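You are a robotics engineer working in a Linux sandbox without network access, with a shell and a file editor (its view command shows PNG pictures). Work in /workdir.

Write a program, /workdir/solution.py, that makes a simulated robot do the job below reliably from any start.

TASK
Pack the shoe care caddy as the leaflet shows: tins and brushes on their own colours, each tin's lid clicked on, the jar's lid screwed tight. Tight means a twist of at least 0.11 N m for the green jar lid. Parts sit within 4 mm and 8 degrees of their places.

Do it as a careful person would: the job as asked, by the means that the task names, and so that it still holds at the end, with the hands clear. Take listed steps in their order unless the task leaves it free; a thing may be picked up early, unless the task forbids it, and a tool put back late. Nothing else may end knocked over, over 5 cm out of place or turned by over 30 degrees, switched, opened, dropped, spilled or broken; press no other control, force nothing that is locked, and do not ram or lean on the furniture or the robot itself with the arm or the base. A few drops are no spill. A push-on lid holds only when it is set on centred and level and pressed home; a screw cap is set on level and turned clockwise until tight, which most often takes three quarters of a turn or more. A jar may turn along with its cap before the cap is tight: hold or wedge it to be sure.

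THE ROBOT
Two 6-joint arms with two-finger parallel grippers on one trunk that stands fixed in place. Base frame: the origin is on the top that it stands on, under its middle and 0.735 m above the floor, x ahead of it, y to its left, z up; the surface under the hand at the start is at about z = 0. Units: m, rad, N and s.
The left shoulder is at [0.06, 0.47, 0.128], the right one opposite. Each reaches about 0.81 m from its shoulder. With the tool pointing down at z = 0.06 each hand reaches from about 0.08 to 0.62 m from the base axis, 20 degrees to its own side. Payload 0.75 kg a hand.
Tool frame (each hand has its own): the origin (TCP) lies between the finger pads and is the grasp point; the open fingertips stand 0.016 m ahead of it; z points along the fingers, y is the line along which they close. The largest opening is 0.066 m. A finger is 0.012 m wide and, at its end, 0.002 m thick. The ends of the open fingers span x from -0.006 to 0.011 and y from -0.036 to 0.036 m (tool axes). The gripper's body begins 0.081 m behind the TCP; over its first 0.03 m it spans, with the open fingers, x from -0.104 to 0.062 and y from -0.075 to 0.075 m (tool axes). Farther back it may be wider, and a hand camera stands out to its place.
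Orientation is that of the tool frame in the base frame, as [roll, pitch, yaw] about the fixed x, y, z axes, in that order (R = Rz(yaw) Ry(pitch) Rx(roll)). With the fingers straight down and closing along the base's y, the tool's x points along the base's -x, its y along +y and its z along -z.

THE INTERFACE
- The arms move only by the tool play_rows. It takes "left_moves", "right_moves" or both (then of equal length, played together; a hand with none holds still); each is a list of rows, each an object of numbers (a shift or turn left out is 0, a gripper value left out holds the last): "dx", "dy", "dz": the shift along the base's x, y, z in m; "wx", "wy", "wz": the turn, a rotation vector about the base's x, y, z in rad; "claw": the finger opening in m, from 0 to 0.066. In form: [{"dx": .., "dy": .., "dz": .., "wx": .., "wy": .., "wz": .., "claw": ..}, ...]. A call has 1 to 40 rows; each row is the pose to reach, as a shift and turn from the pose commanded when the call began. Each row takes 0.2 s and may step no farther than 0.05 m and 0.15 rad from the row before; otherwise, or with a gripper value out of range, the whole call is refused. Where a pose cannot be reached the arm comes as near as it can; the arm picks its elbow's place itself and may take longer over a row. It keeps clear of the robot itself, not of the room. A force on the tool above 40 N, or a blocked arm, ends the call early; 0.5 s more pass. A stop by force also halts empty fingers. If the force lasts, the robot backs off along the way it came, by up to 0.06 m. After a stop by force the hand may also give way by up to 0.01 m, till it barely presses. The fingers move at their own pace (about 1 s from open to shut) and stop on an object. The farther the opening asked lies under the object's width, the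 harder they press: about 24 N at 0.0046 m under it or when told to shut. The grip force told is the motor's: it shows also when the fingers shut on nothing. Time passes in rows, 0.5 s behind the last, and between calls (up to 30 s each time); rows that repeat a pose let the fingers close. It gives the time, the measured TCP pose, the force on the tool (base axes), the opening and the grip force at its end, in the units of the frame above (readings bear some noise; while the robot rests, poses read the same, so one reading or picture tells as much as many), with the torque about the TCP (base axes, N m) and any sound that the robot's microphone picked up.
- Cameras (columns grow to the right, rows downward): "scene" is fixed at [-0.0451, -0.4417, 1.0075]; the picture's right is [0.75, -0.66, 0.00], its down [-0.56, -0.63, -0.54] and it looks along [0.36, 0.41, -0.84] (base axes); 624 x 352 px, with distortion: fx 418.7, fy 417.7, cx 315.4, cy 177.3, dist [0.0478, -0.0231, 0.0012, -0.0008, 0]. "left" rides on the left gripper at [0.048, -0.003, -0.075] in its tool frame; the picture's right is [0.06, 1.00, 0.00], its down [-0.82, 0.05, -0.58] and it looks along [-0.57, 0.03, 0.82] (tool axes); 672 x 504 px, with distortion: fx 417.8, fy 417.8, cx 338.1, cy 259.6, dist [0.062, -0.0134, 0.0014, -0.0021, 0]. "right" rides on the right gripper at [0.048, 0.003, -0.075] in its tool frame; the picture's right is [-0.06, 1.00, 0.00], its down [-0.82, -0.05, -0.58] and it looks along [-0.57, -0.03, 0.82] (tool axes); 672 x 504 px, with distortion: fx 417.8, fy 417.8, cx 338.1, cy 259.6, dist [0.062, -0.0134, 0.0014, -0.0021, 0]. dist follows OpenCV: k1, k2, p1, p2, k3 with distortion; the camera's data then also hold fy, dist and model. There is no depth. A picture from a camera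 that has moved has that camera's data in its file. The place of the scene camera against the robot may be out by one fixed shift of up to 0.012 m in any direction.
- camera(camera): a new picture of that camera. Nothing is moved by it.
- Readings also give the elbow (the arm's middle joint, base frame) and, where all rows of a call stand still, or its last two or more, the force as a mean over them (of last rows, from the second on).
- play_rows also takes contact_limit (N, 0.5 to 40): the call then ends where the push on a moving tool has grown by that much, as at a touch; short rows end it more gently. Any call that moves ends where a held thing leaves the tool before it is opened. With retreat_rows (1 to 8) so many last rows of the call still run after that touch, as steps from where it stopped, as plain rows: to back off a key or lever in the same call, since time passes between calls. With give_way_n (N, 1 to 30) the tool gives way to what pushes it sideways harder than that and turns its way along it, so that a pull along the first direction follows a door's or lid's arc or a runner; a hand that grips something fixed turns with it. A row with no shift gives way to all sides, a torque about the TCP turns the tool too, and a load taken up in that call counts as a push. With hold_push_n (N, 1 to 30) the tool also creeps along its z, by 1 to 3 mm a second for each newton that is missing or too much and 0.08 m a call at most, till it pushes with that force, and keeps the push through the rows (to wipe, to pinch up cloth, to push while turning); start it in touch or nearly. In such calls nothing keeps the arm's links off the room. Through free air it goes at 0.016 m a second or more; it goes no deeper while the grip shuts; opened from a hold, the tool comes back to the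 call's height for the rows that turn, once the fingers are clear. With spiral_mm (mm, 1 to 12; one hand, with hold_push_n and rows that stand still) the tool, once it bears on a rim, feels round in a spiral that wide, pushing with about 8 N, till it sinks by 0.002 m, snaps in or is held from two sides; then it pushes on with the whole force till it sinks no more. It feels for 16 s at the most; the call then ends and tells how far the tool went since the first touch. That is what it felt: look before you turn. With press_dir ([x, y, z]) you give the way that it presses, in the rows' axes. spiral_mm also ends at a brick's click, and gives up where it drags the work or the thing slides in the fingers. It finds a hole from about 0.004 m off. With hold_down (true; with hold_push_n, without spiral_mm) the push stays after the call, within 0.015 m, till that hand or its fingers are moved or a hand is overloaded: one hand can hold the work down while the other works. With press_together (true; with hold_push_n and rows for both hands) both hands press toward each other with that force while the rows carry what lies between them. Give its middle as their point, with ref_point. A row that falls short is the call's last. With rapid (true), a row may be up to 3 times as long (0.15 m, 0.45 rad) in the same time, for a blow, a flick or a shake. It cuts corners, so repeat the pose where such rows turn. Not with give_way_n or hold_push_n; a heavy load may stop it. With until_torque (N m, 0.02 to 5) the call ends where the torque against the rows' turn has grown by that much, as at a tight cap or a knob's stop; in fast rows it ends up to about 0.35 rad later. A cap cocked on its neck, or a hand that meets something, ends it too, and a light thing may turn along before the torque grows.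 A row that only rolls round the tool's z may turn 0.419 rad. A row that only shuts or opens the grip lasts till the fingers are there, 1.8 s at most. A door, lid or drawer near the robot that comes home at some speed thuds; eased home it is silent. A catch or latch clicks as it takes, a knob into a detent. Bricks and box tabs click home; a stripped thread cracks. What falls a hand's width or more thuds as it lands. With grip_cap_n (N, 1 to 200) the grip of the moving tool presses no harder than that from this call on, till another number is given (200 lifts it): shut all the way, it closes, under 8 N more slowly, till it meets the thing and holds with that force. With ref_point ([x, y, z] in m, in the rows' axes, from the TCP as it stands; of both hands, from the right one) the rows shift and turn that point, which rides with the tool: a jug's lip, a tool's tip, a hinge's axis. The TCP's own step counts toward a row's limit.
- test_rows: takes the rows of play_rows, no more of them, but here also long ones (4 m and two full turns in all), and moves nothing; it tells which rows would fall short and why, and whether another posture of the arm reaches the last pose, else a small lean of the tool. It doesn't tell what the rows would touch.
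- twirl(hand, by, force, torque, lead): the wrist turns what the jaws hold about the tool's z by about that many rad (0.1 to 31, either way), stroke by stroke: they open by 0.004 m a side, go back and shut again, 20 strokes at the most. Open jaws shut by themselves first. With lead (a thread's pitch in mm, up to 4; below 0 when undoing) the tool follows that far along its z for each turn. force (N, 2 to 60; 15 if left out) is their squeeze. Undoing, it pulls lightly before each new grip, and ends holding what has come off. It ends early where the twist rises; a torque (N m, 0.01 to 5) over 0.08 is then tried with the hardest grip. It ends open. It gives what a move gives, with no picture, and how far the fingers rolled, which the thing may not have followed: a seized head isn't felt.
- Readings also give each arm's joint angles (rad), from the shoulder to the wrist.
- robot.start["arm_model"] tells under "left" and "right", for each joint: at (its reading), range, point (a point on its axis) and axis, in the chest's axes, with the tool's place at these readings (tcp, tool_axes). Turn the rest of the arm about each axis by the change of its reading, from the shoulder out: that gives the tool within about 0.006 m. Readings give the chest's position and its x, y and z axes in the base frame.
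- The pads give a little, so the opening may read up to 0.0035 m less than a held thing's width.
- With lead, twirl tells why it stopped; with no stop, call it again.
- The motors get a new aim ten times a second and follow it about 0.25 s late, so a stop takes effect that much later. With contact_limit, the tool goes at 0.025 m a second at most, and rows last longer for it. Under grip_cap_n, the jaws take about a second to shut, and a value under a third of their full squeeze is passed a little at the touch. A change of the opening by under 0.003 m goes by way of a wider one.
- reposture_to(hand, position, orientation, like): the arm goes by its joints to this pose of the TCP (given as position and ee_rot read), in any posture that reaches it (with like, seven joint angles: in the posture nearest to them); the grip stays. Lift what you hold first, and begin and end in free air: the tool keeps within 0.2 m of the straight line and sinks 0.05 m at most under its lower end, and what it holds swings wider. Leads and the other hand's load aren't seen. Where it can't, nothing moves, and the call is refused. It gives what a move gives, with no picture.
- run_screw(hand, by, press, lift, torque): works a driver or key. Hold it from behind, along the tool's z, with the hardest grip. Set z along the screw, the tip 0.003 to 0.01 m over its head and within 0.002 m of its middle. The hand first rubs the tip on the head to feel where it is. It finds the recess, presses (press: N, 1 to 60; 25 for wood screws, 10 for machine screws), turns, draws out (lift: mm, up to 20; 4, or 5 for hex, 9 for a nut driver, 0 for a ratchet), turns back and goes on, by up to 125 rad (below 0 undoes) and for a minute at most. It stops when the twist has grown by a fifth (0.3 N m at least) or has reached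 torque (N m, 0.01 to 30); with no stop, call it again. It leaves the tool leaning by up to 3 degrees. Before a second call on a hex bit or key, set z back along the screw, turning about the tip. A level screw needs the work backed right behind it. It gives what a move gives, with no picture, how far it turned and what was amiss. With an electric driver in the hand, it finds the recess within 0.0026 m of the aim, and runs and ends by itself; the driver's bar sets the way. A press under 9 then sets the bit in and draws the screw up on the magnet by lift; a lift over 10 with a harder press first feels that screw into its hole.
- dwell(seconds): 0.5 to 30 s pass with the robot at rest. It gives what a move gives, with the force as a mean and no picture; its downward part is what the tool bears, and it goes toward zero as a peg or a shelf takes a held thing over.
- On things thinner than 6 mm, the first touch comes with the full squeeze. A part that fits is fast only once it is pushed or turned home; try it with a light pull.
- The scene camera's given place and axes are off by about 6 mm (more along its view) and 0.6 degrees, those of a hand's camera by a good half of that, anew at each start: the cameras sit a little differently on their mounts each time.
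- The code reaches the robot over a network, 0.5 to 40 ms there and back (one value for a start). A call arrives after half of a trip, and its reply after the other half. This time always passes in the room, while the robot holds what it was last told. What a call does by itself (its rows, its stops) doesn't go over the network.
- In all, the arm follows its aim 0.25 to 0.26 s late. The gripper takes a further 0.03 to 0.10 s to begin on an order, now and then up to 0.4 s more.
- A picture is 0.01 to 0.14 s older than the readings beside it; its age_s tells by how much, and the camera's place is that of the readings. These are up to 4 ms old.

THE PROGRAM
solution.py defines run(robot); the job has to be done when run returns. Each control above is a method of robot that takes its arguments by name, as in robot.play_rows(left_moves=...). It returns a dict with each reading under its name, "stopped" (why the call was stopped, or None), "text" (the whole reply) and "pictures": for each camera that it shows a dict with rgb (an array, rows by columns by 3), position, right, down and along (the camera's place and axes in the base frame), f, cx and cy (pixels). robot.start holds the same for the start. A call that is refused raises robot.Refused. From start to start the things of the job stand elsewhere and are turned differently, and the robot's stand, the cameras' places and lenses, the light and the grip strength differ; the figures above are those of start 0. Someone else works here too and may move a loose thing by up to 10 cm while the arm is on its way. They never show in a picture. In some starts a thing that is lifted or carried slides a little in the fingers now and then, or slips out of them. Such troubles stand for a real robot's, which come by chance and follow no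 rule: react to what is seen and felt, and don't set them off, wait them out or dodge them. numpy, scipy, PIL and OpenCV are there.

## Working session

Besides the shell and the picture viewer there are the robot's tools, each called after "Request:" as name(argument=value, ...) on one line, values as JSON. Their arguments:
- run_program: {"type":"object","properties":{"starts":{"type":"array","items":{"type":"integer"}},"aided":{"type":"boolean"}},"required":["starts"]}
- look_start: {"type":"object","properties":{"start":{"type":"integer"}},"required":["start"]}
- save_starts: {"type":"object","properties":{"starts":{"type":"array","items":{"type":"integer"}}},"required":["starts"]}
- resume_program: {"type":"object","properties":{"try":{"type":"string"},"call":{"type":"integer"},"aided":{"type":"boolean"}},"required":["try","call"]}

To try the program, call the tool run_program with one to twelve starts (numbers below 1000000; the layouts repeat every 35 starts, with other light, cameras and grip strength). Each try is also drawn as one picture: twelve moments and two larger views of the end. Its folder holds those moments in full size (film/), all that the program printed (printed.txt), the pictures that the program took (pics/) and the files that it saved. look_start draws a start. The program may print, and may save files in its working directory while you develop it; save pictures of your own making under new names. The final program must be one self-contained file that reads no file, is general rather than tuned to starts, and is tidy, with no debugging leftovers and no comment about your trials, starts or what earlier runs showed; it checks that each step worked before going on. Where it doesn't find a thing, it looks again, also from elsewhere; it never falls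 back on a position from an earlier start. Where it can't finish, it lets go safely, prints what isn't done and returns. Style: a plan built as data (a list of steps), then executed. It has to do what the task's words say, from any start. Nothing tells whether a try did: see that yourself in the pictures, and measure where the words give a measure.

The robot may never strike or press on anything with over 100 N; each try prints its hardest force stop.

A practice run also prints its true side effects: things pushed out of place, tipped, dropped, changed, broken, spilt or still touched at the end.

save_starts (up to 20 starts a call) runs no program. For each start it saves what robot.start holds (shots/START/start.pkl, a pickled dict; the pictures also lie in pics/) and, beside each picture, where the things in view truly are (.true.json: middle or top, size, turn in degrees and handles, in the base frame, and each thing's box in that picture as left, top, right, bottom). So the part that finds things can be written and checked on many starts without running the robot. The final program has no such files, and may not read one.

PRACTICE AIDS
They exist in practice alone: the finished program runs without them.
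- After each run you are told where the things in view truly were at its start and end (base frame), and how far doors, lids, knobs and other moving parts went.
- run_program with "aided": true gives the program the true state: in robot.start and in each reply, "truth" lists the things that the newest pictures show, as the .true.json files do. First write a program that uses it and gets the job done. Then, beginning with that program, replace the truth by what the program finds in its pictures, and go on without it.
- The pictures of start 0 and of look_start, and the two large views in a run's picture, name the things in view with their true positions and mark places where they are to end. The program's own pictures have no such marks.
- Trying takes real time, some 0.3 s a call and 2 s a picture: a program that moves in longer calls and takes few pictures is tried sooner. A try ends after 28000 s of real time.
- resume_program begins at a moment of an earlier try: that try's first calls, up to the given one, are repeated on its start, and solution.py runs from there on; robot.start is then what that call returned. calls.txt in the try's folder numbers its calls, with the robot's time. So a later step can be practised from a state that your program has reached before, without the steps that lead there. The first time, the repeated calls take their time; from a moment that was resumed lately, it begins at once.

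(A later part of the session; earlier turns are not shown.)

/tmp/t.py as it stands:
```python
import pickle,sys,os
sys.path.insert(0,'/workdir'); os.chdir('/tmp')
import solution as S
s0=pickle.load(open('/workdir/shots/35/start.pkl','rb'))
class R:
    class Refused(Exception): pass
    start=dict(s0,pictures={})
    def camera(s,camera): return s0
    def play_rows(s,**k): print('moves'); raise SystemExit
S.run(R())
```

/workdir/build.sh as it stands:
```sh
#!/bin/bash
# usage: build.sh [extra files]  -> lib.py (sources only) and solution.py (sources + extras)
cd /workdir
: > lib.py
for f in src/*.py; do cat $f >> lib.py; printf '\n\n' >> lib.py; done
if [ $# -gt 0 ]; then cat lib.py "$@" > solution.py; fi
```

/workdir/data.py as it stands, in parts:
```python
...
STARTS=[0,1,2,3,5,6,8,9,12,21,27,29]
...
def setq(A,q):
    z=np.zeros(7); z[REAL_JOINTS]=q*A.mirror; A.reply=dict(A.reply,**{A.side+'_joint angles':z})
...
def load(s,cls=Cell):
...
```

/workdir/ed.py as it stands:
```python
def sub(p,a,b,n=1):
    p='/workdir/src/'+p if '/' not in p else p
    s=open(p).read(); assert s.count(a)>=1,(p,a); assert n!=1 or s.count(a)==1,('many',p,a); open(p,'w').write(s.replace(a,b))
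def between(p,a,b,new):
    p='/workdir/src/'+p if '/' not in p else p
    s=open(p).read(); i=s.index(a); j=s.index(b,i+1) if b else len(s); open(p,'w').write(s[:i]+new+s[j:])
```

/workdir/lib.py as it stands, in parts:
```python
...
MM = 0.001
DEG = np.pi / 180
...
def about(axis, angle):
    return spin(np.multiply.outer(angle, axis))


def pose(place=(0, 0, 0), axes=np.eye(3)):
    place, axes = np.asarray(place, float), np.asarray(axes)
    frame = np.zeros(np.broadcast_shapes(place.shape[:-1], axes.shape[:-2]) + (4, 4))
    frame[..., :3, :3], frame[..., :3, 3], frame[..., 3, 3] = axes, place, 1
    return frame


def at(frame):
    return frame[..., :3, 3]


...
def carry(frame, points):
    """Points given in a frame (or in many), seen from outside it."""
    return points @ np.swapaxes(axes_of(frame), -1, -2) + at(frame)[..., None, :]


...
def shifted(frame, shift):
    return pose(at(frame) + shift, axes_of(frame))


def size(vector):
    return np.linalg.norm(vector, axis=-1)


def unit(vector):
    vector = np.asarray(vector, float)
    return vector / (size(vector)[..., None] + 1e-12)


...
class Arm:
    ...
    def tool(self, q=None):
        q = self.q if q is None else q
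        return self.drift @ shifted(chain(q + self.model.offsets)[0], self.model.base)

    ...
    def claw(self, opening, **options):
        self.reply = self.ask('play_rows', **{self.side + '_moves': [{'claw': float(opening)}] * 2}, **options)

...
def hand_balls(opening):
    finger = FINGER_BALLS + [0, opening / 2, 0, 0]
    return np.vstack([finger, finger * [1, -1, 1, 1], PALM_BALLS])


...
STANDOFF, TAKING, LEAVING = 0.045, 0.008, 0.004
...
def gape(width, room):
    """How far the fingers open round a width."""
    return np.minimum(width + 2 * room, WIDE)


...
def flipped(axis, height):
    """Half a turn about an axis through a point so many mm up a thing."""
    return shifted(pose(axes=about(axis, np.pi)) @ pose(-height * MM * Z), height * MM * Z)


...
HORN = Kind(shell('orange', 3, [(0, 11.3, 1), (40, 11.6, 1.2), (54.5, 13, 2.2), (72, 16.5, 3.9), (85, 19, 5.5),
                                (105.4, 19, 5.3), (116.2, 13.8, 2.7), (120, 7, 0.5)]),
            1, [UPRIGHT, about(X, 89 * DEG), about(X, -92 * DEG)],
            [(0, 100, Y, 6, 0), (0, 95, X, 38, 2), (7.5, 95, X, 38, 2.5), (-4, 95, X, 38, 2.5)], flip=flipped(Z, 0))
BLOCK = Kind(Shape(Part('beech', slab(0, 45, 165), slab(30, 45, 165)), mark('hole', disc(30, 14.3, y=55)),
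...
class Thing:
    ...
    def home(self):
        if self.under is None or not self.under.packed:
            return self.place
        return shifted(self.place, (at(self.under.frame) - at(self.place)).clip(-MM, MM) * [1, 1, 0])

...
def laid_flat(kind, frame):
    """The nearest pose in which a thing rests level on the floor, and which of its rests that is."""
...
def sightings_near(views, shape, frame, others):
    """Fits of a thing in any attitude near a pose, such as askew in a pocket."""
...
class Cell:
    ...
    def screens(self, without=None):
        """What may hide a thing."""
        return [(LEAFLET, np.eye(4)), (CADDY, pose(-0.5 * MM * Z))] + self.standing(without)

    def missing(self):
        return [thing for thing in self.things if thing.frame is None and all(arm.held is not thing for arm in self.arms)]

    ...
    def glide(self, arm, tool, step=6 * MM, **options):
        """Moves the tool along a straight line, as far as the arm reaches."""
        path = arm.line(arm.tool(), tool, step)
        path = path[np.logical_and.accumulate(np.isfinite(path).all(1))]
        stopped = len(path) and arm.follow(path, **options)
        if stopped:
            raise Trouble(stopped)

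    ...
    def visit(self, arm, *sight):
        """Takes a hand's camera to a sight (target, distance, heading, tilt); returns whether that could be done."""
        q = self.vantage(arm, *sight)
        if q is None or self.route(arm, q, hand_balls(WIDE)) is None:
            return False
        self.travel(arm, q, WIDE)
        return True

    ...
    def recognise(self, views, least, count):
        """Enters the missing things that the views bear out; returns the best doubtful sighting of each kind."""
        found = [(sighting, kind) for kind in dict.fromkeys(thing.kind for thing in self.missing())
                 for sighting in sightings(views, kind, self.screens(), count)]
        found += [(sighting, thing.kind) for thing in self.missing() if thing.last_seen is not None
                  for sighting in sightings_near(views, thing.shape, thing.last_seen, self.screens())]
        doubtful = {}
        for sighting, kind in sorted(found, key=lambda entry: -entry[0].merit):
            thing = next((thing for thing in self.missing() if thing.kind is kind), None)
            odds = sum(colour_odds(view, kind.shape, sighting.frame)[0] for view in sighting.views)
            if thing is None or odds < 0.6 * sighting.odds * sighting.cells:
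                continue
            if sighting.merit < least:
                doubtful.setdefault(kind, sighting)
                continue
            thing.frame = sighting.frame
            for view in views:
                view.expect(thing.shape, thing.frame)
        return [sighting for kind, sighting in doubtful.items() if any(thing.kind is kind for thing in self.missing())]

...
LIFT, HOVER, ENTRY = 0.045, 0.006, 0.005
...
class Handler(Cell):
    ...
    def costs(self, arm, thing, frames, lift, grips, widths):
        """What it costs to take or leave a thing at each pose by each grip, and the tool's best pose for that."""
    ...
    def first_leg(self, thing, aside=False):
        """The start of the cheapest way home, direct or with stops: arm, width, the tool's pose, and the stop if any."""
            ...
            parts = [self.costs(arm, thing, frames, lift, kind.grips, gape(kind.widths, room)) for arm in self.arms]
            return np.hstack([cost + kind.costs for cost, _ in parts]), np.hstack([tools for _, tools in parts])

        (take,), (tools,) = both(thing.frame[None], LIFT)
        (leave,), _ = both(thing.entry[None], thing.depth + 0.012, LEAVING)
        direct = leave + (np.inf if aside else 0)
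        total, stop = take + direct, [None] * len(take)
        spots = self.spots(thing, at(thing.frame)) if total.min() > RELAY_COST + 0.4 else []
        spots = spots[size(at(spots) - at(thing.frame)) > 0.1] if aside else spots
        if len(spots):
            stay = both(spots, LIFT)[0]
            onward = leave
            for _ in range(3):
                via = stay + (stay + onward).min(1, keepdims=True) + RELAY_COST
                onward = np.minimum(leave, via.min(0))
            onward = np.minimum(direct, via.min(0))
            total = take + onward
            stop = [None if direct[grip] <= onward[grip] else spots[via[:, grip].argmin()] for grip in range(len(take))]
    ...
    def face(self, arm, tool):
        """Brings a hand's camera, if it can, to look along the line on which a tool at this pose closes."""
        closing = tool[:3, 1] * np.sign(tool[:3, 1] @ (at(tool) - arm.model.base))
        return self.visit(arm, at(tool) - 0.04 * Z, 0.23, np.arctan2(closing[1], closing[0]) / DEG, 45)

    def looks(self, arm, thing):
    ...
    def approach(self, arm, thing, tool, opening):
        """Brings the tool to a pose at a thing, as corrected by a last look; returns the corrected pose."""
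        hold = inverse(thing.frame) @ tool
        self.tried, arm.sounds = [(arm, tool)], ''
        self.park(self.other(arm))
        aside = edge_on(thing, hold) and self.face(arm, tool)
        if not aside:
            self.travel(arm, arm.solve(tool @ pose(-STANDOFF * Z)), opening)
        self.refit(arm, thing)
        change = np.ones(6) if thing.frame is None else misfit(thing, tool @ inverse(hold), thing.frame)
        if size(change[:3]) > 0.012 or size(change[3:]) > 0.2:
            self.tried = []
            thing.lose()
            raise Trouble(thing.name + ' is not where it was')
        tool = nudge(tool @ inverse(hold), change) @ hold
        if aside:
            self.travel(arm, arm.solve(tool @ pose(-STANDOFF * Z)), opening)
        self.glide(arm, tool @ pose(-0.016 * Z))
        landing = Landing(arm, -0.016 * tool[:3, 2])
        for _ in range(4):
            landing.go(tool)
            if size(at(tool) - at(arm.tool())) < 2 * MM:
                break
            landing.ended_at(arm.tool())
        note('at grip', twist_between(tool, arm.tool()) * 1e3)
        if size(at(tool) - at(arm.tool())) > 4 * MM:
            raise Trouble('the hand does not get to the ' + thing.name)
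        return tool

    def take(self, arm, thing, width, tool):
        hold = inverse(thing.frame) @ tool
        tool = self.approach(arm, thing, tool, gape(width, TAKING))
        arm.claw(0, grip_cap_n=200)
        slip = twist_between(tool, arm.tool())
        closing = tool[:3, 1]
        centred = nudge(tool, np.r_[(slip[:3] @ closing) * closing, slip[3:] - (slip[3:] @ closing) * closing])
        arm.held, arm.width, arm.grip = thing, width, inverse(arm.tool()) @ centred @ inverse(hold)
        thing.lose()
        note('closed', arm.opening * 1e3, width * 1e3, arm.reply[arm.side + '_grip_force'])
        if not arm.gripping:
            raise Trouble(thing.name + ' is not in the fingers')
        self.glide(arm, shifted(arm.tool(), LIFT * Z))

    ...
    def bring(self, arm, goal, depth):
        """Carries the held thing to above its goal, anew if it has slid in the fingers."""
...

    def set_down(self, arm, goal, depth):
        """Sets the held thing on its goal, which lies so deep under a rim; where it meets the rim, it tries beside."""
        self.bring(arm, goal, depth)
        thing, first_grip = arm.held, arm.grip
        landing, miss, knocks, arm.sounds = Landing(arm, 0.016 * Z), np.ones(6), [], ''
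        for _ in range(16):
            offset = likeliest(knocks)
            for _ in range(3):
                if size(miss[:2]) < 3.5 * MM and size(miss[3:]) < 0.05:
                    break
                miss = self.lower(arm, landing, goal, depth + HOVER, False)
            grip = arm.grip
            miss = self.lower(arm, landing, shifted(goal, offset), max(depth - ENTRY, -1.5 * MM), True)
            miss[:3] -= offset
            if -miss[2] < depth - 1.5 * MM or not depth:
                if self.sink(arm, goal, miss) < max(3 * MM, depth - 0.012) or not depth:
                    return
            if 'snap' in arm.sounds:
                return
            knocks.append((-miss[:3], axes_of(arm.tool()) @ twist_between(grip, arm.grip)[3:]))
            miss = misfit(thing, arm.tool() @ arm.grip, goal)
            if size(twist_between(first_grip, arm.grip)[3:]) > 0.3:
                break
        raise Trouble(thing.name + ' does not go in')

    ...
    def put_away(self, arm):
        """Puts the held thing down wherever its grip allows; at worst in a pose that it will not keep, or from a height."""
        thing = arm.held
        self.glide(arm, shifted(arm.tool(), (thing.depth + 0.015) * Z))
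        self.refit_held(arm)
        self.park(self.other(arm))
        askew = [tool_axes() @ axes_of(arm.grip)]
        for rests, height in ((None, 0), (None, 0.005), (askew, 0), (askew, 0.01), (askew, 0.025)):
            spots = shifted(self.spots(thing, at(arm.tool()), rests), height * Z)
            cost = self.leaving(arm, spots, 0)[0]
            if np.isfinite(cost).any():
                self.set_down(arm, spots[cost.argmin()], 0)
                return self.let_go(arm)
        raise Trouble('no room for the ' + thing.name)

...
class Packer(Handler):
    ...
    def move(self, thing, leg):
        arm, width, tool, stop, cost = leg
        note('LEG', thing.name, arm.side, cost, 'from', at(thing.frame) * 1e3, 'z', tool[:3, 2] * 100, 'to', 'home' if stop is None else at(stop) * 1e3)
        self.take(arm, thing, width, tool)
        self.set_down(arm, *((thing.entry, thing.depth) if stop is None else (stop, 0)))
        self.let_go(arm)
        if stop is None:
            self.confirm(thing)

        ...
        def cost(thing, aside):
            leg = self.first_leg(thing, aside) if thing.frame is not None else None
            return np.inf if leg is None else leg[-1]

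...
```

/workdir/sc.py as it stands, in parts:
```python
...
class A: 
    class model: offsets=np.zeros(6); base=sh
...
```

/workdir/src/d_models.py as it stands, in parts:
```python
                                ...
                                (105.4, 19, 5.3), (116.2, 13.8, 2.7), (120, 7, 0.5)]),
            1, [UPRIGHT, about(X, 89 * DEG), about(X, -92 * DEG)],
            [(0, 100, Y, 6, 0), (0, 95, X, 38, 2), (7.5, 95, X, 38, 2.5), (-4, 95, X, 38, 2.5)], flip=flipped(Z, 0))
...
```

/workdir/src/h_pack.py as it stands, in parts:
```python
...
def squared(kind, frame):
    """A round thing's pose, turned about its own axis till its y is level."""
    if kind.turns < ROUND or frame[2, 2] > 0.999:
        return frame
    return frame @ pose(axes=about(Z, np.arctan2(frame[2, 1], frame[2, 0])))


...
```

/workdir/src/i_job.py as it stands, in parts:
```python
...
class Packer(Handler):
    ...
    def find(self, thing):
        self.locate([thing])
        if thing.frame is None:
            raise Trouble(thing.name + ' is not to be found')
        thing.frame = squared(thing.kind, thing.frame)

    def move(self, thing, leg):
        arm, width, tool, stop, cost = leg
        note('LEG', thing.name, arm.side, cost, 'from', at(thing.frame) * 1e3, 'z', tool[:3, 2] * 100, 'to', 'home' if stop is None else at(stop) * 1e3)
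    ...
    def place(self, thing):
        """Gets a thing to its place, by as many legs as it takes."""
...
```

```bash
cd /workdir && cat > e1.py <<'EOF'
from ed import *
sub('h_pack.py','''        closing = tool[:3, 1] * np.sign(tool[:3, 1] @ (at(tool) - arm.model.base))
        return self.visit(arm, at(tool) - 0.04 * Z, 0.23, np.arctan2(closing[1], closing[0]) / DEG, 45)
''','''        outward = unit(at(tool) - arm.model.base)
        x, y, _ = outward + tool[:3, 1] * np.sign(tool[:3, 1] @ outward)
        return self.visit(arm, at(tool) - 0.04 * Z, 0.23, np.arctan2(y, x) / DEG, 45)
''')
sub('h_pack.py','to look along the line on which a tool at this pose closes.','to see the flat side of what a tool at this pose pinches.')
sub('d_models.py','''[(0, 100, Y, 6, 0), (0, 95, X, 38, 2), (7.5, 95, X, 38, 2.5), (-4, 95, X, 38, 2.5)], flip=flipped(Z, 0))''',
'''[(0, 100, Y, 6, 0), (2, 92, X, 38, 2), (7.5, 92, X, 38, 2.5), (0, 42, X, 23, 3), (-8, 42, X, 23, 3.5)],
            flip=flipped(Z, 0))''')
sub('h_pack.py','''        spots = spots[size(at(spots) - at(thing.frame)) > 0.1] if aside else spots
''','''        if aside:
            spots = spots[size(at(spots) - at(thing.frame)) > 0.1]
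        elif len(spots) and kind is HORN:
            spots = np.r_[spots, [thing.home @ kind.flip]]
''')
sub('i_job.py','''        self.set_down(arm, *((thing.entry, thing.depth) if stop is None else (stop, 0)))
''','''        self.set_down(arm, thing.entry if stop is None else stop)
''')
sub('h_pack.py','''    def set_down(self, arm, goal, depth):
        """Sets the held thing on its goal, which lies so deep under a rim; where it meets the rim, it tries beside."""
        self.bring(arm, goal, depth)
        thing, first_grip = arm.held, arm.grip
''','''    def set_down(self, arm, goal):
        """Sets the held thing on the floor or at home; where it meets a rim there, it tries beside."""
        thing = arm.held
        depth = thing.depth * (size(at(goal) - at(thing.entry)) < MM)
        self.bring(arm, goal, depth)
        first_grip = arm.grip
''')
sub('h_pack.py','self.set_down(arm, spots[cost.argmin()], 0)','self.set_down(arm, spots[cost.argmin()])')
sub('h_pack.py','''        arm.claw(0, grip_cap_n=200)
        slip''','''        if np.ptp(carry(thing.frame, thing.shape.corners)[:, 2]) < 9 * MM:
            self.glide(arm, shifted(arm.tool(), -5 * MM * Z), 2 * MM, touching=True)
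        arm.claw(0, grip_cap_n=200)
        slip''')
sub('g_cell.py','''        found += [(sighting, thing.kind) for thing in self.missing() if thing.last_seen is not None
                  for sighting in sightings_near(views, thing.shape, thing.last_seen, self.screens())]
''','''        found += [(sighting, thing.kind) for thing in self.missing() if thing.last_seen is not None
                  for frame in (thing.last_seen, thing.home)[:1 + (size(at(thing.last_seen) - at(thing.home)) > 5 * MM)]
                  for sighting in sightings_near(views, thing.shape, frame, self.screens())]
''')
EOF
python3 e1.py; ./build.sh dev0.py; cat > p7.py <<'EOF'
from data import *
import lib,time
lib.note=lambda *a:None
P=pickle.load(open('poses.pkl','rb')); dice=np.random.default_rng(0)
for s in STARTS[:3]:
    C=load(s,Packer); by={t.name:t for t in C.things}
    for A in C.arms: setq(A,A.rest)
    for n,F in P[s]:
        th=by[n] if by[n].frame is None else by['second dauber']; th.frame=F
    for n in ('first dauber','second dauber'): by[n].frame=by[n].home
    th=by['horn']
    for k in range(6):
        R=about(Z,dice.random()*6.3)@HORN.rests[1+k%2]; mid=np.array([(-150,-100),(140,-100),(20,-200)][k//2]+(0,))*MM
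        th.frame=laid_flat(HORN,pose(mid-R@HORN.shape.middle,R)); txt='%d %s %s'%(s,'up' if R[2,1]>0 else 'down',mid[:2]*1e3); t0=time.time()
        for _ in range(5):
            p=C.first_leg(th)
            if p is None: txt+=' NONE'; break
            A,w,T,stop,c=p; txt+=' | %s w%.0f %.1f lean %.0f to %s'%(A.side[0],w*1e3,c,np.arccos(-T[2,2])/DEG,'home' if stop is None else at(stop)*1e3)
            if stop is None: break
            th.frame=stop
        print(txt,'%.0fs'%(time.time()-t0))
EOF
OMP_NUM_THREADS=1 python3 p7.py | sed 's/  */ /g;s/\. / /g'
```

```text
0 up [-150 -100.] | l w38 6.4 lean 29 to home 1s
0 down [-150 -100.] NONE 1s
0 up [ 140 -100.] NONE 1s
0 down [ 140 -100.] NONE 1s
0 up [ 20 -200.] | r w38 7.5 lean 29 to home 1s
0 down [ 20 -200.] NONE 1s
1 up [-150 -100.] | r w38 7.0 lean 29 to home 1s
1 down [-150 -100.] NONE 1s
1 up [ 140 -100.] NONE 1s
1 down [ 140 -100.] NONE 1s
1 up [ 20 -200.] | r w38 7.6 lean 29 to home 1s
1 down [ 20 -200.] NONE 1s
2 up [-150 -100.] | r w38 6.5 lean 29 to home 1s
2 down [-150 -100.] NONE 1s
2 up [ 140 -100.] NONE 1s
2 down [ 140 -100.] NONE 1s
2 up [ 20 -200.] | r w38 7.7 lean 29 to home 1s
2 down [ 20 -200.] NONE 1s
```

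```bash
cd /workdir && cat > p8.py <<'EOF'
from data import *
import lib,time
lib.note=lambda *a:None
P=pickle.load(open('poses.pkl','rb')); dice=np.random.default_rng(0)
s=0
C=load(s,Packer); by={t.name:t for t in C.things}
for A in C.arms: setq(A,A.rest)
for n,F in P[s]:
    th=by[n] if by[n].frame is None else by['second dauber']; th.frame=F
for n in ('first dauber','second dauber'): by[n].frame=by[n].home
th=by['horn']; k=HORN
R=about(Z,1.)@HORN.rests[2]; mid=np.array([-150,-100,0])*MM; th.frame=laid_flat(HORN,pose(mid-R@HORN.shape.middle,R)); print(th.frame*100)
A=C.arms[1]
a=C.costs(A,th,th.frame[None],LIFT,k.grips,gape(k.widths,TAKING))[0][0]
bs=[C.costs(B,th,np.array([th.home,th.home@k.flip]),LIFT,k.grips,gape(k.widths,TAKING))[0] for B in C.arms]
for i in range(len(a)):
    T=th.frame@k.grips[i]
    if abs(k.widths[i]-.023)<.001 and T[2,2]<-.4: print(k.grips[i][:3,3]*1e3,k.grips[i][:3,2]*100,'%.1f'%k.costs[i],'%.1f'%a[i],bs[0][:,i],bs[1][:,i],(carry(T,hand_balls(.039)[:,:3])[:,2]-hand_balls(.039)[:,3]).min()*1e3)
EOF
OMP_NUM_THREADS=1 python3 p8.py | sed 's/  */ /g;s/\. / /g'
```

```text
[[ 54 2.9 -84.1 -10 ]
 [ 84.1 -1.9 54 -13.2]
 [ 0 -99.9 -3.5 1.5]
 [ 0 0 0 100 ]]
[ 0 -10 39.] [ 0 100 -0.] 3.0 inf [inf inf] [inf inf] 6.589492041130622
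[ 0 -8.9 36.5] [ 0 96.6 25.9] 3.0 inf [inf inf] [inf inf] 5.7890700290750035
[ 0 -7.2 34.4] [ 0 86.6 50 ] 3.0 inf [inf inf] [inf inf] 5.147805217996732
[ 0 -4.9 32.8] [ 0 70.7 70.7] 3.0 inf [inf inf] [inf inf] 3.908328028450911
[ 0 -2.4 31.8] [ 0 50 86.6] 3.0 inf [inf inf] [inf inf] -36.84426713633195
[ 0 -7.6 34.8] [ 0 50 86.6] 3.0 inf [inf inf] [inf inf] 3.190479008726408
[ 0 -9.2 37.1] [ 0 70.7 70.7] 3.0 inf [inf inf] [inf inf] 5.361621356918166
[ 0 -10.2 39.6] [ 0 86.6 50 ] 3.0 inf [inf inf] [inf inf] 5.370804210320029
[ 0 -10.4 42.3] [ 0 96.6 25.9] 3.7 inf [inf inf] [inf inf] 5.89592177988834
[ 0 -10 45.] [ 0 100 -0.] 3.7 inf [inf inf] [inf inf] 6.57291478019693
[ 0 -18.2 44.4] [ 0 86.6 -50 ] 3.5 0.6 [inf inf] [inf inf] 13.312370939252634
[ 0 -18.4 41.7] [ 0 96.6 -25.9] 3.5 0.3 [inf inf] [inf inf] 13.701977968890594
[ 0 -18 39.] [ 0 100 -0.] 3.5 0.2 [inf inf] [inf inf] 14.584618657283388
[ 0 -16.9 36.5] [ 0 96.6 25.9] 3.5 0.3 [inf inf] [inf inf] 13.784196645227766
[ 0 -15.2 34.4] [ 0 86.6 50 ] 3.5 0.8 [inf inf] [inf inf] 13.142931834149497
[ 0 -12.9 32.8] [ 0 70.7 70.7] 3.5 inf [inf inf] [inf inf] 11.903454644603684
[ 0 -10.4 31.8] [ 0 50 86.6] 3.5 inf [inf inf] [inf inf] -28.849140520179187
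[ 0 -15.6 34.8] [ 0 50 86.6] 3.5 inf [inf inf] [inf inf] 11.185605624879177
[ 0 -17.2 37.1] [ 0 70.7 70.7] 3.5 inf [inf inf] [inf inf] 13.35674797307093
[ 0 -18.2 39.6] [ 0 86.6 50 ] 4.2 0.6 [inf inf] [inf inf] 13.365930826472791
[ 0 -18.4 42.3] [ 0 96.6 25.9] 4.2 0.3 [inf inf] [inf inf] 13.891048396041098
[ 0 -18 45.] [ 0 100 -0.] 4.2 0.2 [inf inf] [inf inf] 14.568041396349697
[ 0 -16.9 47.5] [ 0 96.6 -25.9] 4.2 0.3 [inf inf] [inf inf] 13.56310140914729
[ 0 -15.2 49.6] [ 0 86.6 -50 ] 4.2 0.7 [inf 1.9] [inf 1.8] 13.060659288741865
```

```bash
cd /workdir && cat > e1.py <<'EOF'
from ed import *
sub('d_models.py','about(X, -92 * DEG)','about(X, -87.3 * DEG)')
sub('d_models.py',''', (0, 42, X, 23, 3), (-8, 42, X, 23, 3.5)],
            flip=flipped(Z, 0))''',''', (-7.5, 52, X, 25.5, 3)], flip=flipped(Z, 0))''')
EOF
python3 e1.py; ./build.sh dev0.py; OMP_NUM_THREADS=1 python3 p7.py | sed 's/  */ /g;s/\. / /g' | head -12
```

```text
0 up [-150 -100.] | l w38 6.4 lean 29 to home 1s
0 down [-150 -100.] NONE 1s
0 up [ 140 -100.] NONE 1s
0 down [ 140 -100.] NONE 1s
0 up [ 20 -200.] | r w38 7.5 lean 29 to home 1s
0 down [ 20 -200.] NONE 1s
1 up [-150 -100.] | r w38 7.0 lean 29 to home 1s
1 down [-150 -100.] NONE 1s
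1 up [ 140 -100.] NONE 1s
1 down [ 140 -100.] NONE 1s
1 up [ 20 -200.] | r w38 7.6 lean 29 to home 1s
1 down [ 20 -200.] NONE 1s
```

```bash
cd /workdir && sed -i 's/abs(k.widths\[i\]-.023)<.001/abs(k.widths[i]-.0255)<.001/' p8.py; OMP_NUM_THREADS=1 python3 p8.py | sed 's/  */ /g;s/\. / /g'
```

```text
[[ 54 -4 -84.1 -10 ]
 [ 84.1 2.5 54 -13.2]
 [ 0 -99.9 4.7 0.8]
 [ 0 0 0 100 ]]
[ 0 -16.7 56.9] [ 0 70.7 -70.7] 3.0 inf [inf 0.9] [inf 0.9] 9.343755821791856
[ 0 -17.7 54.4] [ 0 86.6 -50 ] 3.0 0.8 [inf inf] [inf inf] 9.377306357096607
[ 0 -17.9 51.7] [ 0 96.6 -25.9] 3.0 0.5 [inf inf] [inf inf] 9.925893736093483
[ 0 -17.5 49 ] [ 0 100 -0.] 3.0 0.4 [inf inf] [inf inf] 10.509037583499776
[ 0 -16.4 46.5] [ 0 96.6 25.9] 3.0 0.6 [inf inf] [inf inf] 9.526275590894073
[ 0 -14.7 44.4] [ 0 86.6 50 ] 3.0 inf [inf inf] [inf inf] 9.048398434880504
[ 0 -12.4 42.8] [ 0 70.7 70.7] 3.0 inf [inf inf] [inf inf] -4.8077622314546815
[ 0 -9.9 41.8] [ 0 50 86.6] 3.0 inf [inf inf] [inf inf] -45.54245222986377
[ 0 -15.1 44.8] [ 0 50 86.6] 3.0 inf [inf inf] [inf inf] -1.4124276771614528
[ 0 -16.7 47.1] [ 0 70.7 70.7] 4.1 inf [inf inf] [inf inf] 9.459297424026865
[ 0 -17.7 49.6] [ 0 86.6 50 ] 4.1 0.9 [inf inf] [inf inf] 9.305012587107388
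[ 0 -17.9 52.3] [ 0 96.6 25.9] 4.1 0.6 [inf inf] [inf inf] 9.670691294833684
[ 0 -17.5 55 ] [ 0 100 -0.] 4.1 0.4 [inf inf] [inf inf] 10.531413147586855
[ 0 -16.4 57.5] [ 0 96.6 -25.9] 4.1 0.5 [inf 2.8] [inf 2.7] 9.824704302612876
[ 0 -14.7 59.6] [ 0 86.6 -50 ] 4.1 0.9 [inf 1.6] [inf 1.4] 9.159447818716563
[ 0 -12.4 61.2] [ 0 70.7 -70.7] 4.1 inf [inf 0.9] [inf 0.9] 9.024074877874707
```

```bash
cd /workdir && cat > e1.py <<'EOF'
from ed import *
sub('h_pack.py','''        if aside:
            spots = spots[size(at(spots) - at(thing.frame)) > 0.1]
        elif len(spots) and kind is HORN:
            spots = np.r_[spots, [thing.home @ kind.flip]]
''','''        spots = spots[size(at(spots) - at(thing.frame)) > 0.1] if aside else spots
''')
sub('i_job.py','''        thing.frame = squared(thing.kind, thing.frame)
''','''        thing.frame = squared(thing.kind, thing.frame)
        if thing.kind is HORN and (thing.frame[:3, 1] @ (Z - X)) * (thing.place[:3, 1] @ X) > 0:
            thing.place = thing.place @ HORN.flip  # its slot takes it either way; its upper side goes toward the robot
''')
sub('./p7.py','''t0=time.time()
''','''t0=time.time(); C.find(th)
''')
EOF
python3 e1.py; ./build.sh dev0.py; OMP_NUM_THREADS=1 python3 p7.py | sed 's/  */ /g;s/\. / /g' | head -12; echo "dict(drop=dict(any=.4))" > dev.cfg
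```

```text
0 up [-150 -100.] | l w38 6.4 lean 29 to home 1s
0 down [-150 -100.] | r w38 6.1 lean 27 to home 1s
0 up [ 140 -100.] NONE 1s
0 down [ 140 -100.] NONE 1s
0 up [ 20 -200.] | r w38 7.5 lean 29 to home 1s
0 down [ 20 -200.] | r w26 11.4 lean 12 to home 1s
1 up [-150 -100.] | r w38 7.0 lean 29 to home 1s
1 down [-150 -100.] | r w26 7.8 lean 42 to home 1s
1 up [ 140 -100.] NONE 1s
1 down [ 140 -100.] NONE 1s
1 up [ 20 -200.] | r w38 7.6 lean 29 to home 1s
1 down [ 20 -200.] | r w26 11.4 lean 12 to home 1s
```

```bash
cd /workdir && cat dev.cfg && ./build.sh dev0.py && python3 /tmp/t.py && grep -c "def face" solution.py && mkdir -p bak/c9a && cp src/*.py dev0.py bak/c9a/ && ls runs | tail -2
```

```text
dict(drop=dict(any=.4))
moves
1
026_start39
027_start39
```

Request:
run_program(starts=[38,39,71,45,48,53], aided=true)

```text
start 38: the program ran to its end; ended at 1916 s after 735 calls; force stops 2, the hardest at 49 N; side effects: none; picture: runs/028_start38/film.png
truly, at the start (base frame, m): red wax tin middle [0.298, 0.499, 0.015], turned 68.0 degrees; blue wax tin middle [0.552, 0.307, 0.011], turned 56.0 degrees; yellow wax tin middle [0.467, 0.495, 0.016], turned -60.0 degrees; shoe cream jar middle [0.622, 0.39, 0.025], turned 8.0 degrees; black travel brush middle [0.2, -0.197, 0.024], turned -141.0 degrees; beige travel brush middle [0.483, -0.378, 0.025], turned 163.0 degrees; dauber brush middle [0.534, -0.224, 0.052], turned 20.0 degrees; dauber brush middle [0.228, -0.359, 0.06], turned 66.0 degrees; pocket horn middle [0.449, -0.299, 0.072], turned -90.0 degrees; suede eraser middle [0.221, -0.112, 0.037], turned -32.0 degrees; proofing stick middle [0.225, -0.289, 0.047], turned 152.0 degrees; red wax lid middle [0.201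, 0.348, 0.011], turned -82.0 degrees; blue wax lid middle [0.257, 0.268, 0.013], turned 22.0 degrees; yellow wax lid middle [0.201, 0.079, 0.011], turned 152.0 degrees; green jar lid middle [0.32, 0.364, 0.015], turned -6.0 degrees; drying block middle [0.452, -0.243, 0.023], turned -90.0 degrees
truly, at the end (base frame, m): red wax tin middle [0.301, 0.159, 0.033], turned 77.0 degrees; blue wax tin middle [0.301, 0.084, 0.033], turned -49.0 degrees; yellow wax tin middle [0.301, 0.009, 0.033], turned -94.0 degrees; shoe cream jar middle [0.302, -0.072, 0.047], turned -92.0 degrees; black travel brush middle [0.372, 0.121, 0.039], turned 90.0 degrees; beige travel brush middle [0.131, -0.024, 0.017], turned -59.0 degrees; dauber brush middle [0.435, 0.114, 0.074], turned 148.0 degrees; dauber brush middle [0.435, 0.171, 0.074], turned -163.0 degrees; pocket horn middle [0.41, -0.283, 0.031], turned -90.0 degrees; suede eraser middle [0.378, 0.027, 0.041], turned -49.0 degrees; proofing stick middle [0.435, -0.083, 0.061], turned -101.0 degrees; red wax lid middle [0.301, 0.16, 0.042], turned 89.0 degrees; blue wax lid middle [0.301, 0.084, 0.041], turned -21.0 degrees; yellow wax lid middle [0.301, 0.009, 0.041], turned 64.0 degrees; green jar lid middle [0.302, -0.072, 0.067], turned 58.0 degrees; drying block middle [0.453, -0.243, 0.023], turned -90.0 degrees
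Not done: place horn
Not done: place eraser
Not done: place beige brush

start 39: the program ran to its end; ended at 2701 s after 1003 calls; force stops 0; side effects: none; picture: runs/028_start39/film.png
truly, at the start (base frame, m): red wax tin middle [0.6, 0.362, 0.011], turned -142.0 degrees; blue wax tin middle [0.212, 0.044, 0.019], turned -138.0 degrees; yellow wax tin middle [0.375, 0.438, 0.019], turned 89.0 degrees; shoe cream jar middle [0.509, 0.46, 0.033], turned -113.0 degrees; black travel brush middle [0.346, -0.21, 0.025], turned 35.0 degrees; beige travel brush middle [0.22, -0.314, 0.025], turned -108.0 degrees; dauber brush middle [0.554, -0.224, 0.052], turned 52.0 degrees; dauber brush middle [0.353, -0.415, 0.052], turned -58.0 degrees; pocket horn middle [0.449, -0.299, 0.072], turned -90.0 degrees; suede eraser middle [0.421, -0.384, 0.037], turned 18.0 degrees; proofing stick middle [0.344, -0.308, 0.047], turned 61.0 degrees; red wax lid middle [0.279, 0.383, 0.013], turned 144.0 degrees; blue wax lid middle [0.265, 0.546, 0.005], turned 60.0 degrees; yellow wax lid middle [0.449, 0.334, 0.013], turned 172.0 degrees; green jar lid middle [0.374, 0.348, 0.015], turned 10.0 degrees; shoe care caddy middle [0.358, 0.042, 0.031], turned -90.0 degrees
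truly, at the end (base frame, m): red wax tin middle [0.298, 0.157, 0.033], turned 167.0 degrees; blue wax tin middle [0.298, 0.081, 0.033], turned 103.0 degrees; yellow wax tin middle [0.299, 0.007, 0.033], turned -6.0 degrees; black travel brush middle [0.37, 0.121, 0.039], turned 90.0 degrees; beige travel brush middle [0.368, -0.037, 0.039], turned -90.0 degrees; dauber brush middle [0.433, 0.169, 0.074], turned 80.0 degrees; dauber brush middle [0.433, 0.112, 0.074], turned -109.0 degrees; pocket horn middle [0.432, 0.05, 0.082], turned -91.0 degrees; suede eraser middle [0.432, -0.019, 0.051], turned -90.0 degrees; proofing stick middle [0.432, -0.084, 0.061], turned 128.0 degrees; red wax lid middle [0.298, 0.157, 0.041], turned 95.0 degrees; blue wax lid middle [0.298, 0.081, 0.041], turned 169.0 degrees; yellow wax lid middle [0.299, 0.007, 0.041], turned 10.0 degrees; green jar lid middle [0.374, 0.343, 0.015], turned 13.0 degrees; drying block middle [0.452, -0.243, 0.023], turned -90.0 degrees; shoe care caddy middle [0.358, 0.042, 0.031], turned -90.0 degrees
Not done: place jar
Not done: place jar lid
Not done: screw jar lid

start 71: the program crashed; ended at 1160 s after 472 calls; force stops 0; side effects: none; picture: runs/028_start71/film.png
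truly, at the start (base frame, m): red wax tin middle [0.218, 0.479, 0.019], turned 78.0 degrees; blue wax tin middle [0.443, 0.419, 0.019], turned 9.0 degrees; yellow wax tin middle [0.211, 0.273, 0.019], turned -16.0 degrees; shoe cream jar middle [0.55, 0.326, 0.028], turned 180.0 degrees; black travel brush middle [0.292, -0.218, 0.025], turned -88.0 degrees; beige travel brush middle [0.196, -0.327, 0.023], turned 67.0 degrees; dauber brush middle [0.152, -0.071, 0.01], turned 96.0 degrees; dauber brush middle [0.304, -0.33, 0.06], turned 152.0 degrees; pocket horn middle [0.449, -0.299, 0.072], turned -90.0 degrees; suede eraser middle [0.175, -0.148, 0.014], turned -133.0 degrees; proofing stick middle [0.5, -0.071, 0.047], turned -100.0 degrees; red wax lid middle [0.376, 0.25, 0.013], turned 0.0 degrees; blue wax lid middle [0.425, 0.548, 0.005], turned 140.0 degrees; yellow wax lid middle [0.272, 0.373, 0.013], turned -149.0 degrees; green jar lid middle [0.538, 0.432, 0.012], turned -39.0 degrees; drying block middle [0.452, -0.243, 0.023], turned -90.0 degrees
truly, at the end (base frame, m): red wax tin middle [0.299, 0.158, 0.033], turned 62.0 degrees; blue wax tin middle [0.298, 0.082, 0.033], turned 55.0 degrees; yellow wax tin middle [0.299, 0.008, 0.033], turned 46.0 degrees; shoe cream jar middle [0.55, 0.326, 0.028], turned 180.0 degrees; beige travel brush middle [0.368, -0.035, 0.039], turned 90.0 degrees; dauber brush middle [0.432, 0.17, 0.074], turned 126.0 degrees; pocket horn middle [0.431, 0.049, 0.082], turned -90.0 degrees; suede eraser middle [0.169, -0.058, 0.01], turned -145.0 degrees; proofing stick middle [0.433, -0.085, 0.061], turned -98.0 degrees; red wax lid middle [0.376, 0.25, 0.013], turned 0.0 degrees; blue wax lid middle [0.425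, 0.548, 0.005], turned 140.0 degrees; yellow wax lid middle [0.272, 0.373, 0.013], turned -149.0 degrees; shoe care caddy middle [0.358, 0.042, 0.031], turned -90.0 degrees; blue work board middle [0.367, 0.042, 0.004], turned -90.0 degrees; drying block middle [0.451, -0.243, 0.023], turned -90.0 degrees; caddy leaflet middle [0.648, 0.01, 0.133], turned -89.0 degrees
Traceback (most recent call last):
  File "solution.py", line 2121, in run
    try: _run(W)
         ~~~~^^^
  File "solution.py", line 2033, in run
    packer.execute(PLAN)
    ~~~~~~~~~~~~~~^^^^^^
  File "solution.py", line 2009, in execute
    failures[action, name] += 0.5 if self.attempt(getattr(self, action), self.named(name)) else 1
                                     ~~~~~~~~~~~~^^^^^^^^^^^^^^^^^^^^^^^^^^^^^^^^^^^^^^^^^
  File "solution.py", line 1984, in attempt
    action(*arguments)
    ~~~~~~^^^^^^^^^^^^
  File "solution.py", line 1897, in place
    self.make_room(thing)
    ~~~~~~~~~~~~~~^^^^^^^
  File "solution.py", line 1867, in make_room
    freed = self.first_leg(thing) is not None
            ~~~~~~~~~~~~~~^^^^^^^
  File "solution.py", line 1604, in first_leg
    (leave,), _ = both(thing.entry[None], thing.depth + 0.012, LEAVING)
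                       ^^^^^^^^^^^
  File "solution.py", line 764, in entry
    return nudge(self.home, [0, 0, self.shape.high[1] * np.sin(self.lean), 0, -self.lean, 0])
                 ^^^^^^^^^
  File "solution.py", line 759, in home
    return shifted(self.place, (at(self.under.frame) - at(self.place)).clip(-MM, MM) * [1, 1, 0])
                                ~~^^^^^^^^^^^^^^^^^^
  File "solution.py", line 39, in at
    return frame[..., :3, 3]
           ~~~~~^^^^^^^^^^^^
TypeError: 'NoneType' object is not subscriptable

start 45: the program ran to its end; ended at 1376 s after 528 calls; force stops 0; side effects: none; picture: runs/028_start45/film.png
truly, at the start (base frame, m): red wax tin middle [0.465, 0.321, 0.019], turned -73.0 degrees; blue wax tin middle [0.141, 0.083, 0.016], turned -154.0 degrees; yellow wax tin middle [0.338, 0.311, 0.019], turned 40.0 degrees; shoe cream jar middle [0.432, 0.394, 0.033], turned -86.0 degrees; black travel brush middle [0.328, -0.475, 0.017], turned -9.0 degrees; beige travel brush middle [0.269, -0.319, 0.025], turned 163.0 degrees; dauber brush middle [0.358, -0.404, 0.06], turned -1.0 degrees; dauber brush middle [0.231, -0.228, 0.06], turned 139.0 degrees; pocket horn middle [0.399, -0.349, 0.072], turned -90.0 degrees; suede eraser middle [0.46, -0.34, 0.037], turned -13.0 degrees; proofing stick middle [0.435, -0.085, 0.047], turned -165.0 degrees; red wax lid middle [0.142, 0.279, 0.01], turned -31.0 degrees; blue wax lid middle [0.25, 0.312, 0.013], turned 30.0 degrees; yellow wax lid middle [0.144, -0.023, 0.01], turned 33.0 degrees; green jar lid middle [0.227, 0.451, 0.011], turned 135.0 degrees; shoe care caddy middle [0.308, -0.008, 0.031], turned -90.0 degrees
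truly, at the end (base frame, m): red wax tin middle [0.248, 0.108, 0.033], turned 126.0 degrees; blue wax tin middle [0.249, 0.032, 0.033], turned 68.0 degrees; yellow wax tin middle [0.248, -0.043, 0.033], turned -97.0 degrees; shoe cream jar middle [0.466, 0.031, 0.033], turned -33.0 degrees; black travel brush middle [0.32, 0.07, 0.039], turned 90.0 degrees; beige travel brush middle [0.319, -0.085, 0.039], turned 90.0 degrees; dauber brush middle [0.384, 0.062, 0.074], turned -72.0 degrees; dauber brush middle [0.383, 0.121, 0.074], turned -64.0 degrees; pocket horn middle [0.382, 0.001, 0.082], turned -91.0 degrees; suede eraser middle [0.383, -0.068, 0.051], turned -90.0 degrees; proofing stick middle [0.383, -0.133, 0.061], turned -72.0 degrees; red wax lid middle [0.248, 0.108, 0.042], turned 158.0 degrees; blue wax lid middle [0.249, 0.032, 0.041], turned -145.0 degrees; yellow wax lid middle [0.248, -0.043, 0.041], turned -103.0 degrees; green jar lid middle [0.227, 0.451, 0.011], turned 135.0 degrees; drying block middle [0.402, -0.293, 0.023], turned -90.0 degrees
Not done: place jar
Not done: place jar lid
Not done: screw jar lid

start 48: the program ran to its end; ended at 2848 s after 1133 calls; force stops 2, the hardest at 40 N; side effects: none; picture: runs/028_start48/film.png
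truly, at the start (base frame, m): red wax tin middle [0.447, 0.451, 0.019], turned -167.0 degrees; blue wax tin middle [0.385, 0.363, 0.019], turned 29.0 degrees; yellow wax tin middle [0.19, 0.314, 0.015], turned -172.0 degrees; shoe cream jar middle [0.614, 0.334, 0.025], turned 16.0 degrees; black travel brush middle [0.19, -0.251, 0.023], turned 58.0 degrees; beige travel brush middle [0.512, -0.252, 0.025], turned -90.0 degrees; dauber brush middle [0.38, -0.434, 0.052], turned -21.0 degrees; dauber brush middle [0.566, -0.198, 0.052], turned 122.0 degrees; pocket horn middle [0.449, -0.299, 0.072], turned -90.0 degrees; suede eraser middle [0.233, -0.354, 0.037], turned -82.0 degrees; proofing stick middle [0.279, -0.397, 0.047], turned -36.0 degrees; red wax lid middle [0.355, 0.481, 0.013], turned -134.0 degrees; blue wax lid middle [0.204, 0.231, 0.012], turned 71.0 degrees; yellow wax lid middle [0.256, 0.436, 0.013], turned -50.0 degrees; green jar lid middle [0.319, 0.236, 0.015], turned -180.0 degrees; shoe care caddy middle [0.358, 0.042, 0.031], turned -90.0 degrees
truly, at the end (base frame, m): red wax tin middle [0.3, 0.16, 0.033], turned -176.0 degrees; blue wax tin middle [0.299, 0.085, 0.033], turned 48.0 degrees; yellow wax tin middle [0.299, 0.01, 0.033], turned 131.0 degrees; shoe cream jar middle [0.3, -0.071, 0.047], turned -2.0 degrees; black travel brush middle [0.369, 0.123, 0.039], turned -90.0 degrees; beige travel brush middle [0.37, -0.034, 0.039], turned -90.0 degrees; dauber brush middle [0.434, 0.114, 0.074], turned 124.0 degrees; dauber brush middle [0.434, 0.172, 0.074], turned -88.0 degrees; pocket horn middle [0.435, 0.052, 0.082], turned 91.0 degrees; suede eraser middle [0.434, -0.016, 0.051], turned -90.0 degrees; proofing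 stick middle [0.434, -0.082, 0.061], turned -50.0 degrees; red wax lid middle [0.3, 0.16, 0.042], turned -53.0 degrees; blue wax lid middle [0.299, 0.085, 0.041], turned -169.0 degrees; yellow wax lid middle [0.299, 0.009, 0.042], turned -2.0 degrees; green jar lid middle [0.3, -0.071, 0.067], turned 171.0 degrees; drying block middle [0.452, -0.243, 0.023], turned -90.0 degrees

start 53: the program ran to its end; ended at 2755 s after 981 calls; force stops 0; side effects: none; picture: runs/028_start53/film.png
truly, at the start (base frame, m): red wax tin middle [0.15, 0.236, 0.017], turned -162.0 degrees; blue wax tin middle [0.532, 0.297, 0.011], turned 171.0 degrees; yellow wax tin middle [0.151, 0.31, 0.017], turned -83.0 degrees; shoe cream jar middle [0.341, 0.391, 0.033], turned -147.0 degrees; black travel brush middle [0.187, -0.275, 0.025], turned -178.0 degrees; beige travel brush middle [0.318, -0.476, 0.017], turned 3.0 degrees; dauber brush middle [0.434, -0.499, 0.01], turned -5.0 degrees; dauber brush middle [0.496, -0.27, 0.052], turned 119.0 degrees; pocket horn middle [0.399, -0.349, 0.072], turned -90.0 degrees; suede eraser middle [0.177, -0.381, 0.037], turned -105.0 degrees; proofing stick middle [0.234, -0.325, 0.047], turned 102.0 degrees; red wax lid middle [0.421, 0.419, 0.013], turned 30.0 degrees; blue wax lid middle [0.304, 0.285, 0.013], turned -73.0 degrees; yellow wax lid middle [0.16, -0.004, 0.013], turned 1.0 degrees; green jar lid middle [0.382, 0.301, 0.015], turned -149.0 degrees; shoe care caddy middle [0.308, -0.008, 0.031], turned -90.0 degrees
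truly, at the end (base frame, m): red wax tin middle [0.248, 0.107, 0.033], turned 6.0 degrees; blue wax tin middle [0.249, 0.031, 0.033], turned 133.0 degrees; yellow wax tin middle [0.249, -0.043, 0.033], turned 35.0 degrees; shoe cream jar middle [0.249, -0.124, 0.047], turned -2.0 degrees; black travel brush middle [0.318, 0.068, 0.039], turned 90.0 degrees; beige travel brush middle [0.288, -0.211, 0.025], turned -23.0 degrees; dauber brush middle [0.383, 0.061, 0.074], turned 17.0 degrees; dauber brush middle [0.423, -0.339, 0.09], turned -159.0 degrees; pocket horn middle [0.381, -0.001, 0.082], turned -91.0 degrees; suede eraser middle [0.382, -0.068, 0.051], turned 90.0 degrees; proofing stick middle [0.382, -0.135, 0.061], turned 11.0 degrees; red wax lid middle [0.248, 0.107, 0.042], turned -169.0 degrees; blue wax lid middle [0.249, 0.031, 0.042], turned -170.0 degrees; yellow wax lid middle [0.249, -0.043, 0.041], turned 120.0 degrees; green jar lid middle [0.249, -0.124, 0.067], turned -166.0 degrees; drying block middle [0.404, -0.293, 0.023], turned -88.0 degrees
Not done: place first dauber
Not done: place beige brush
```

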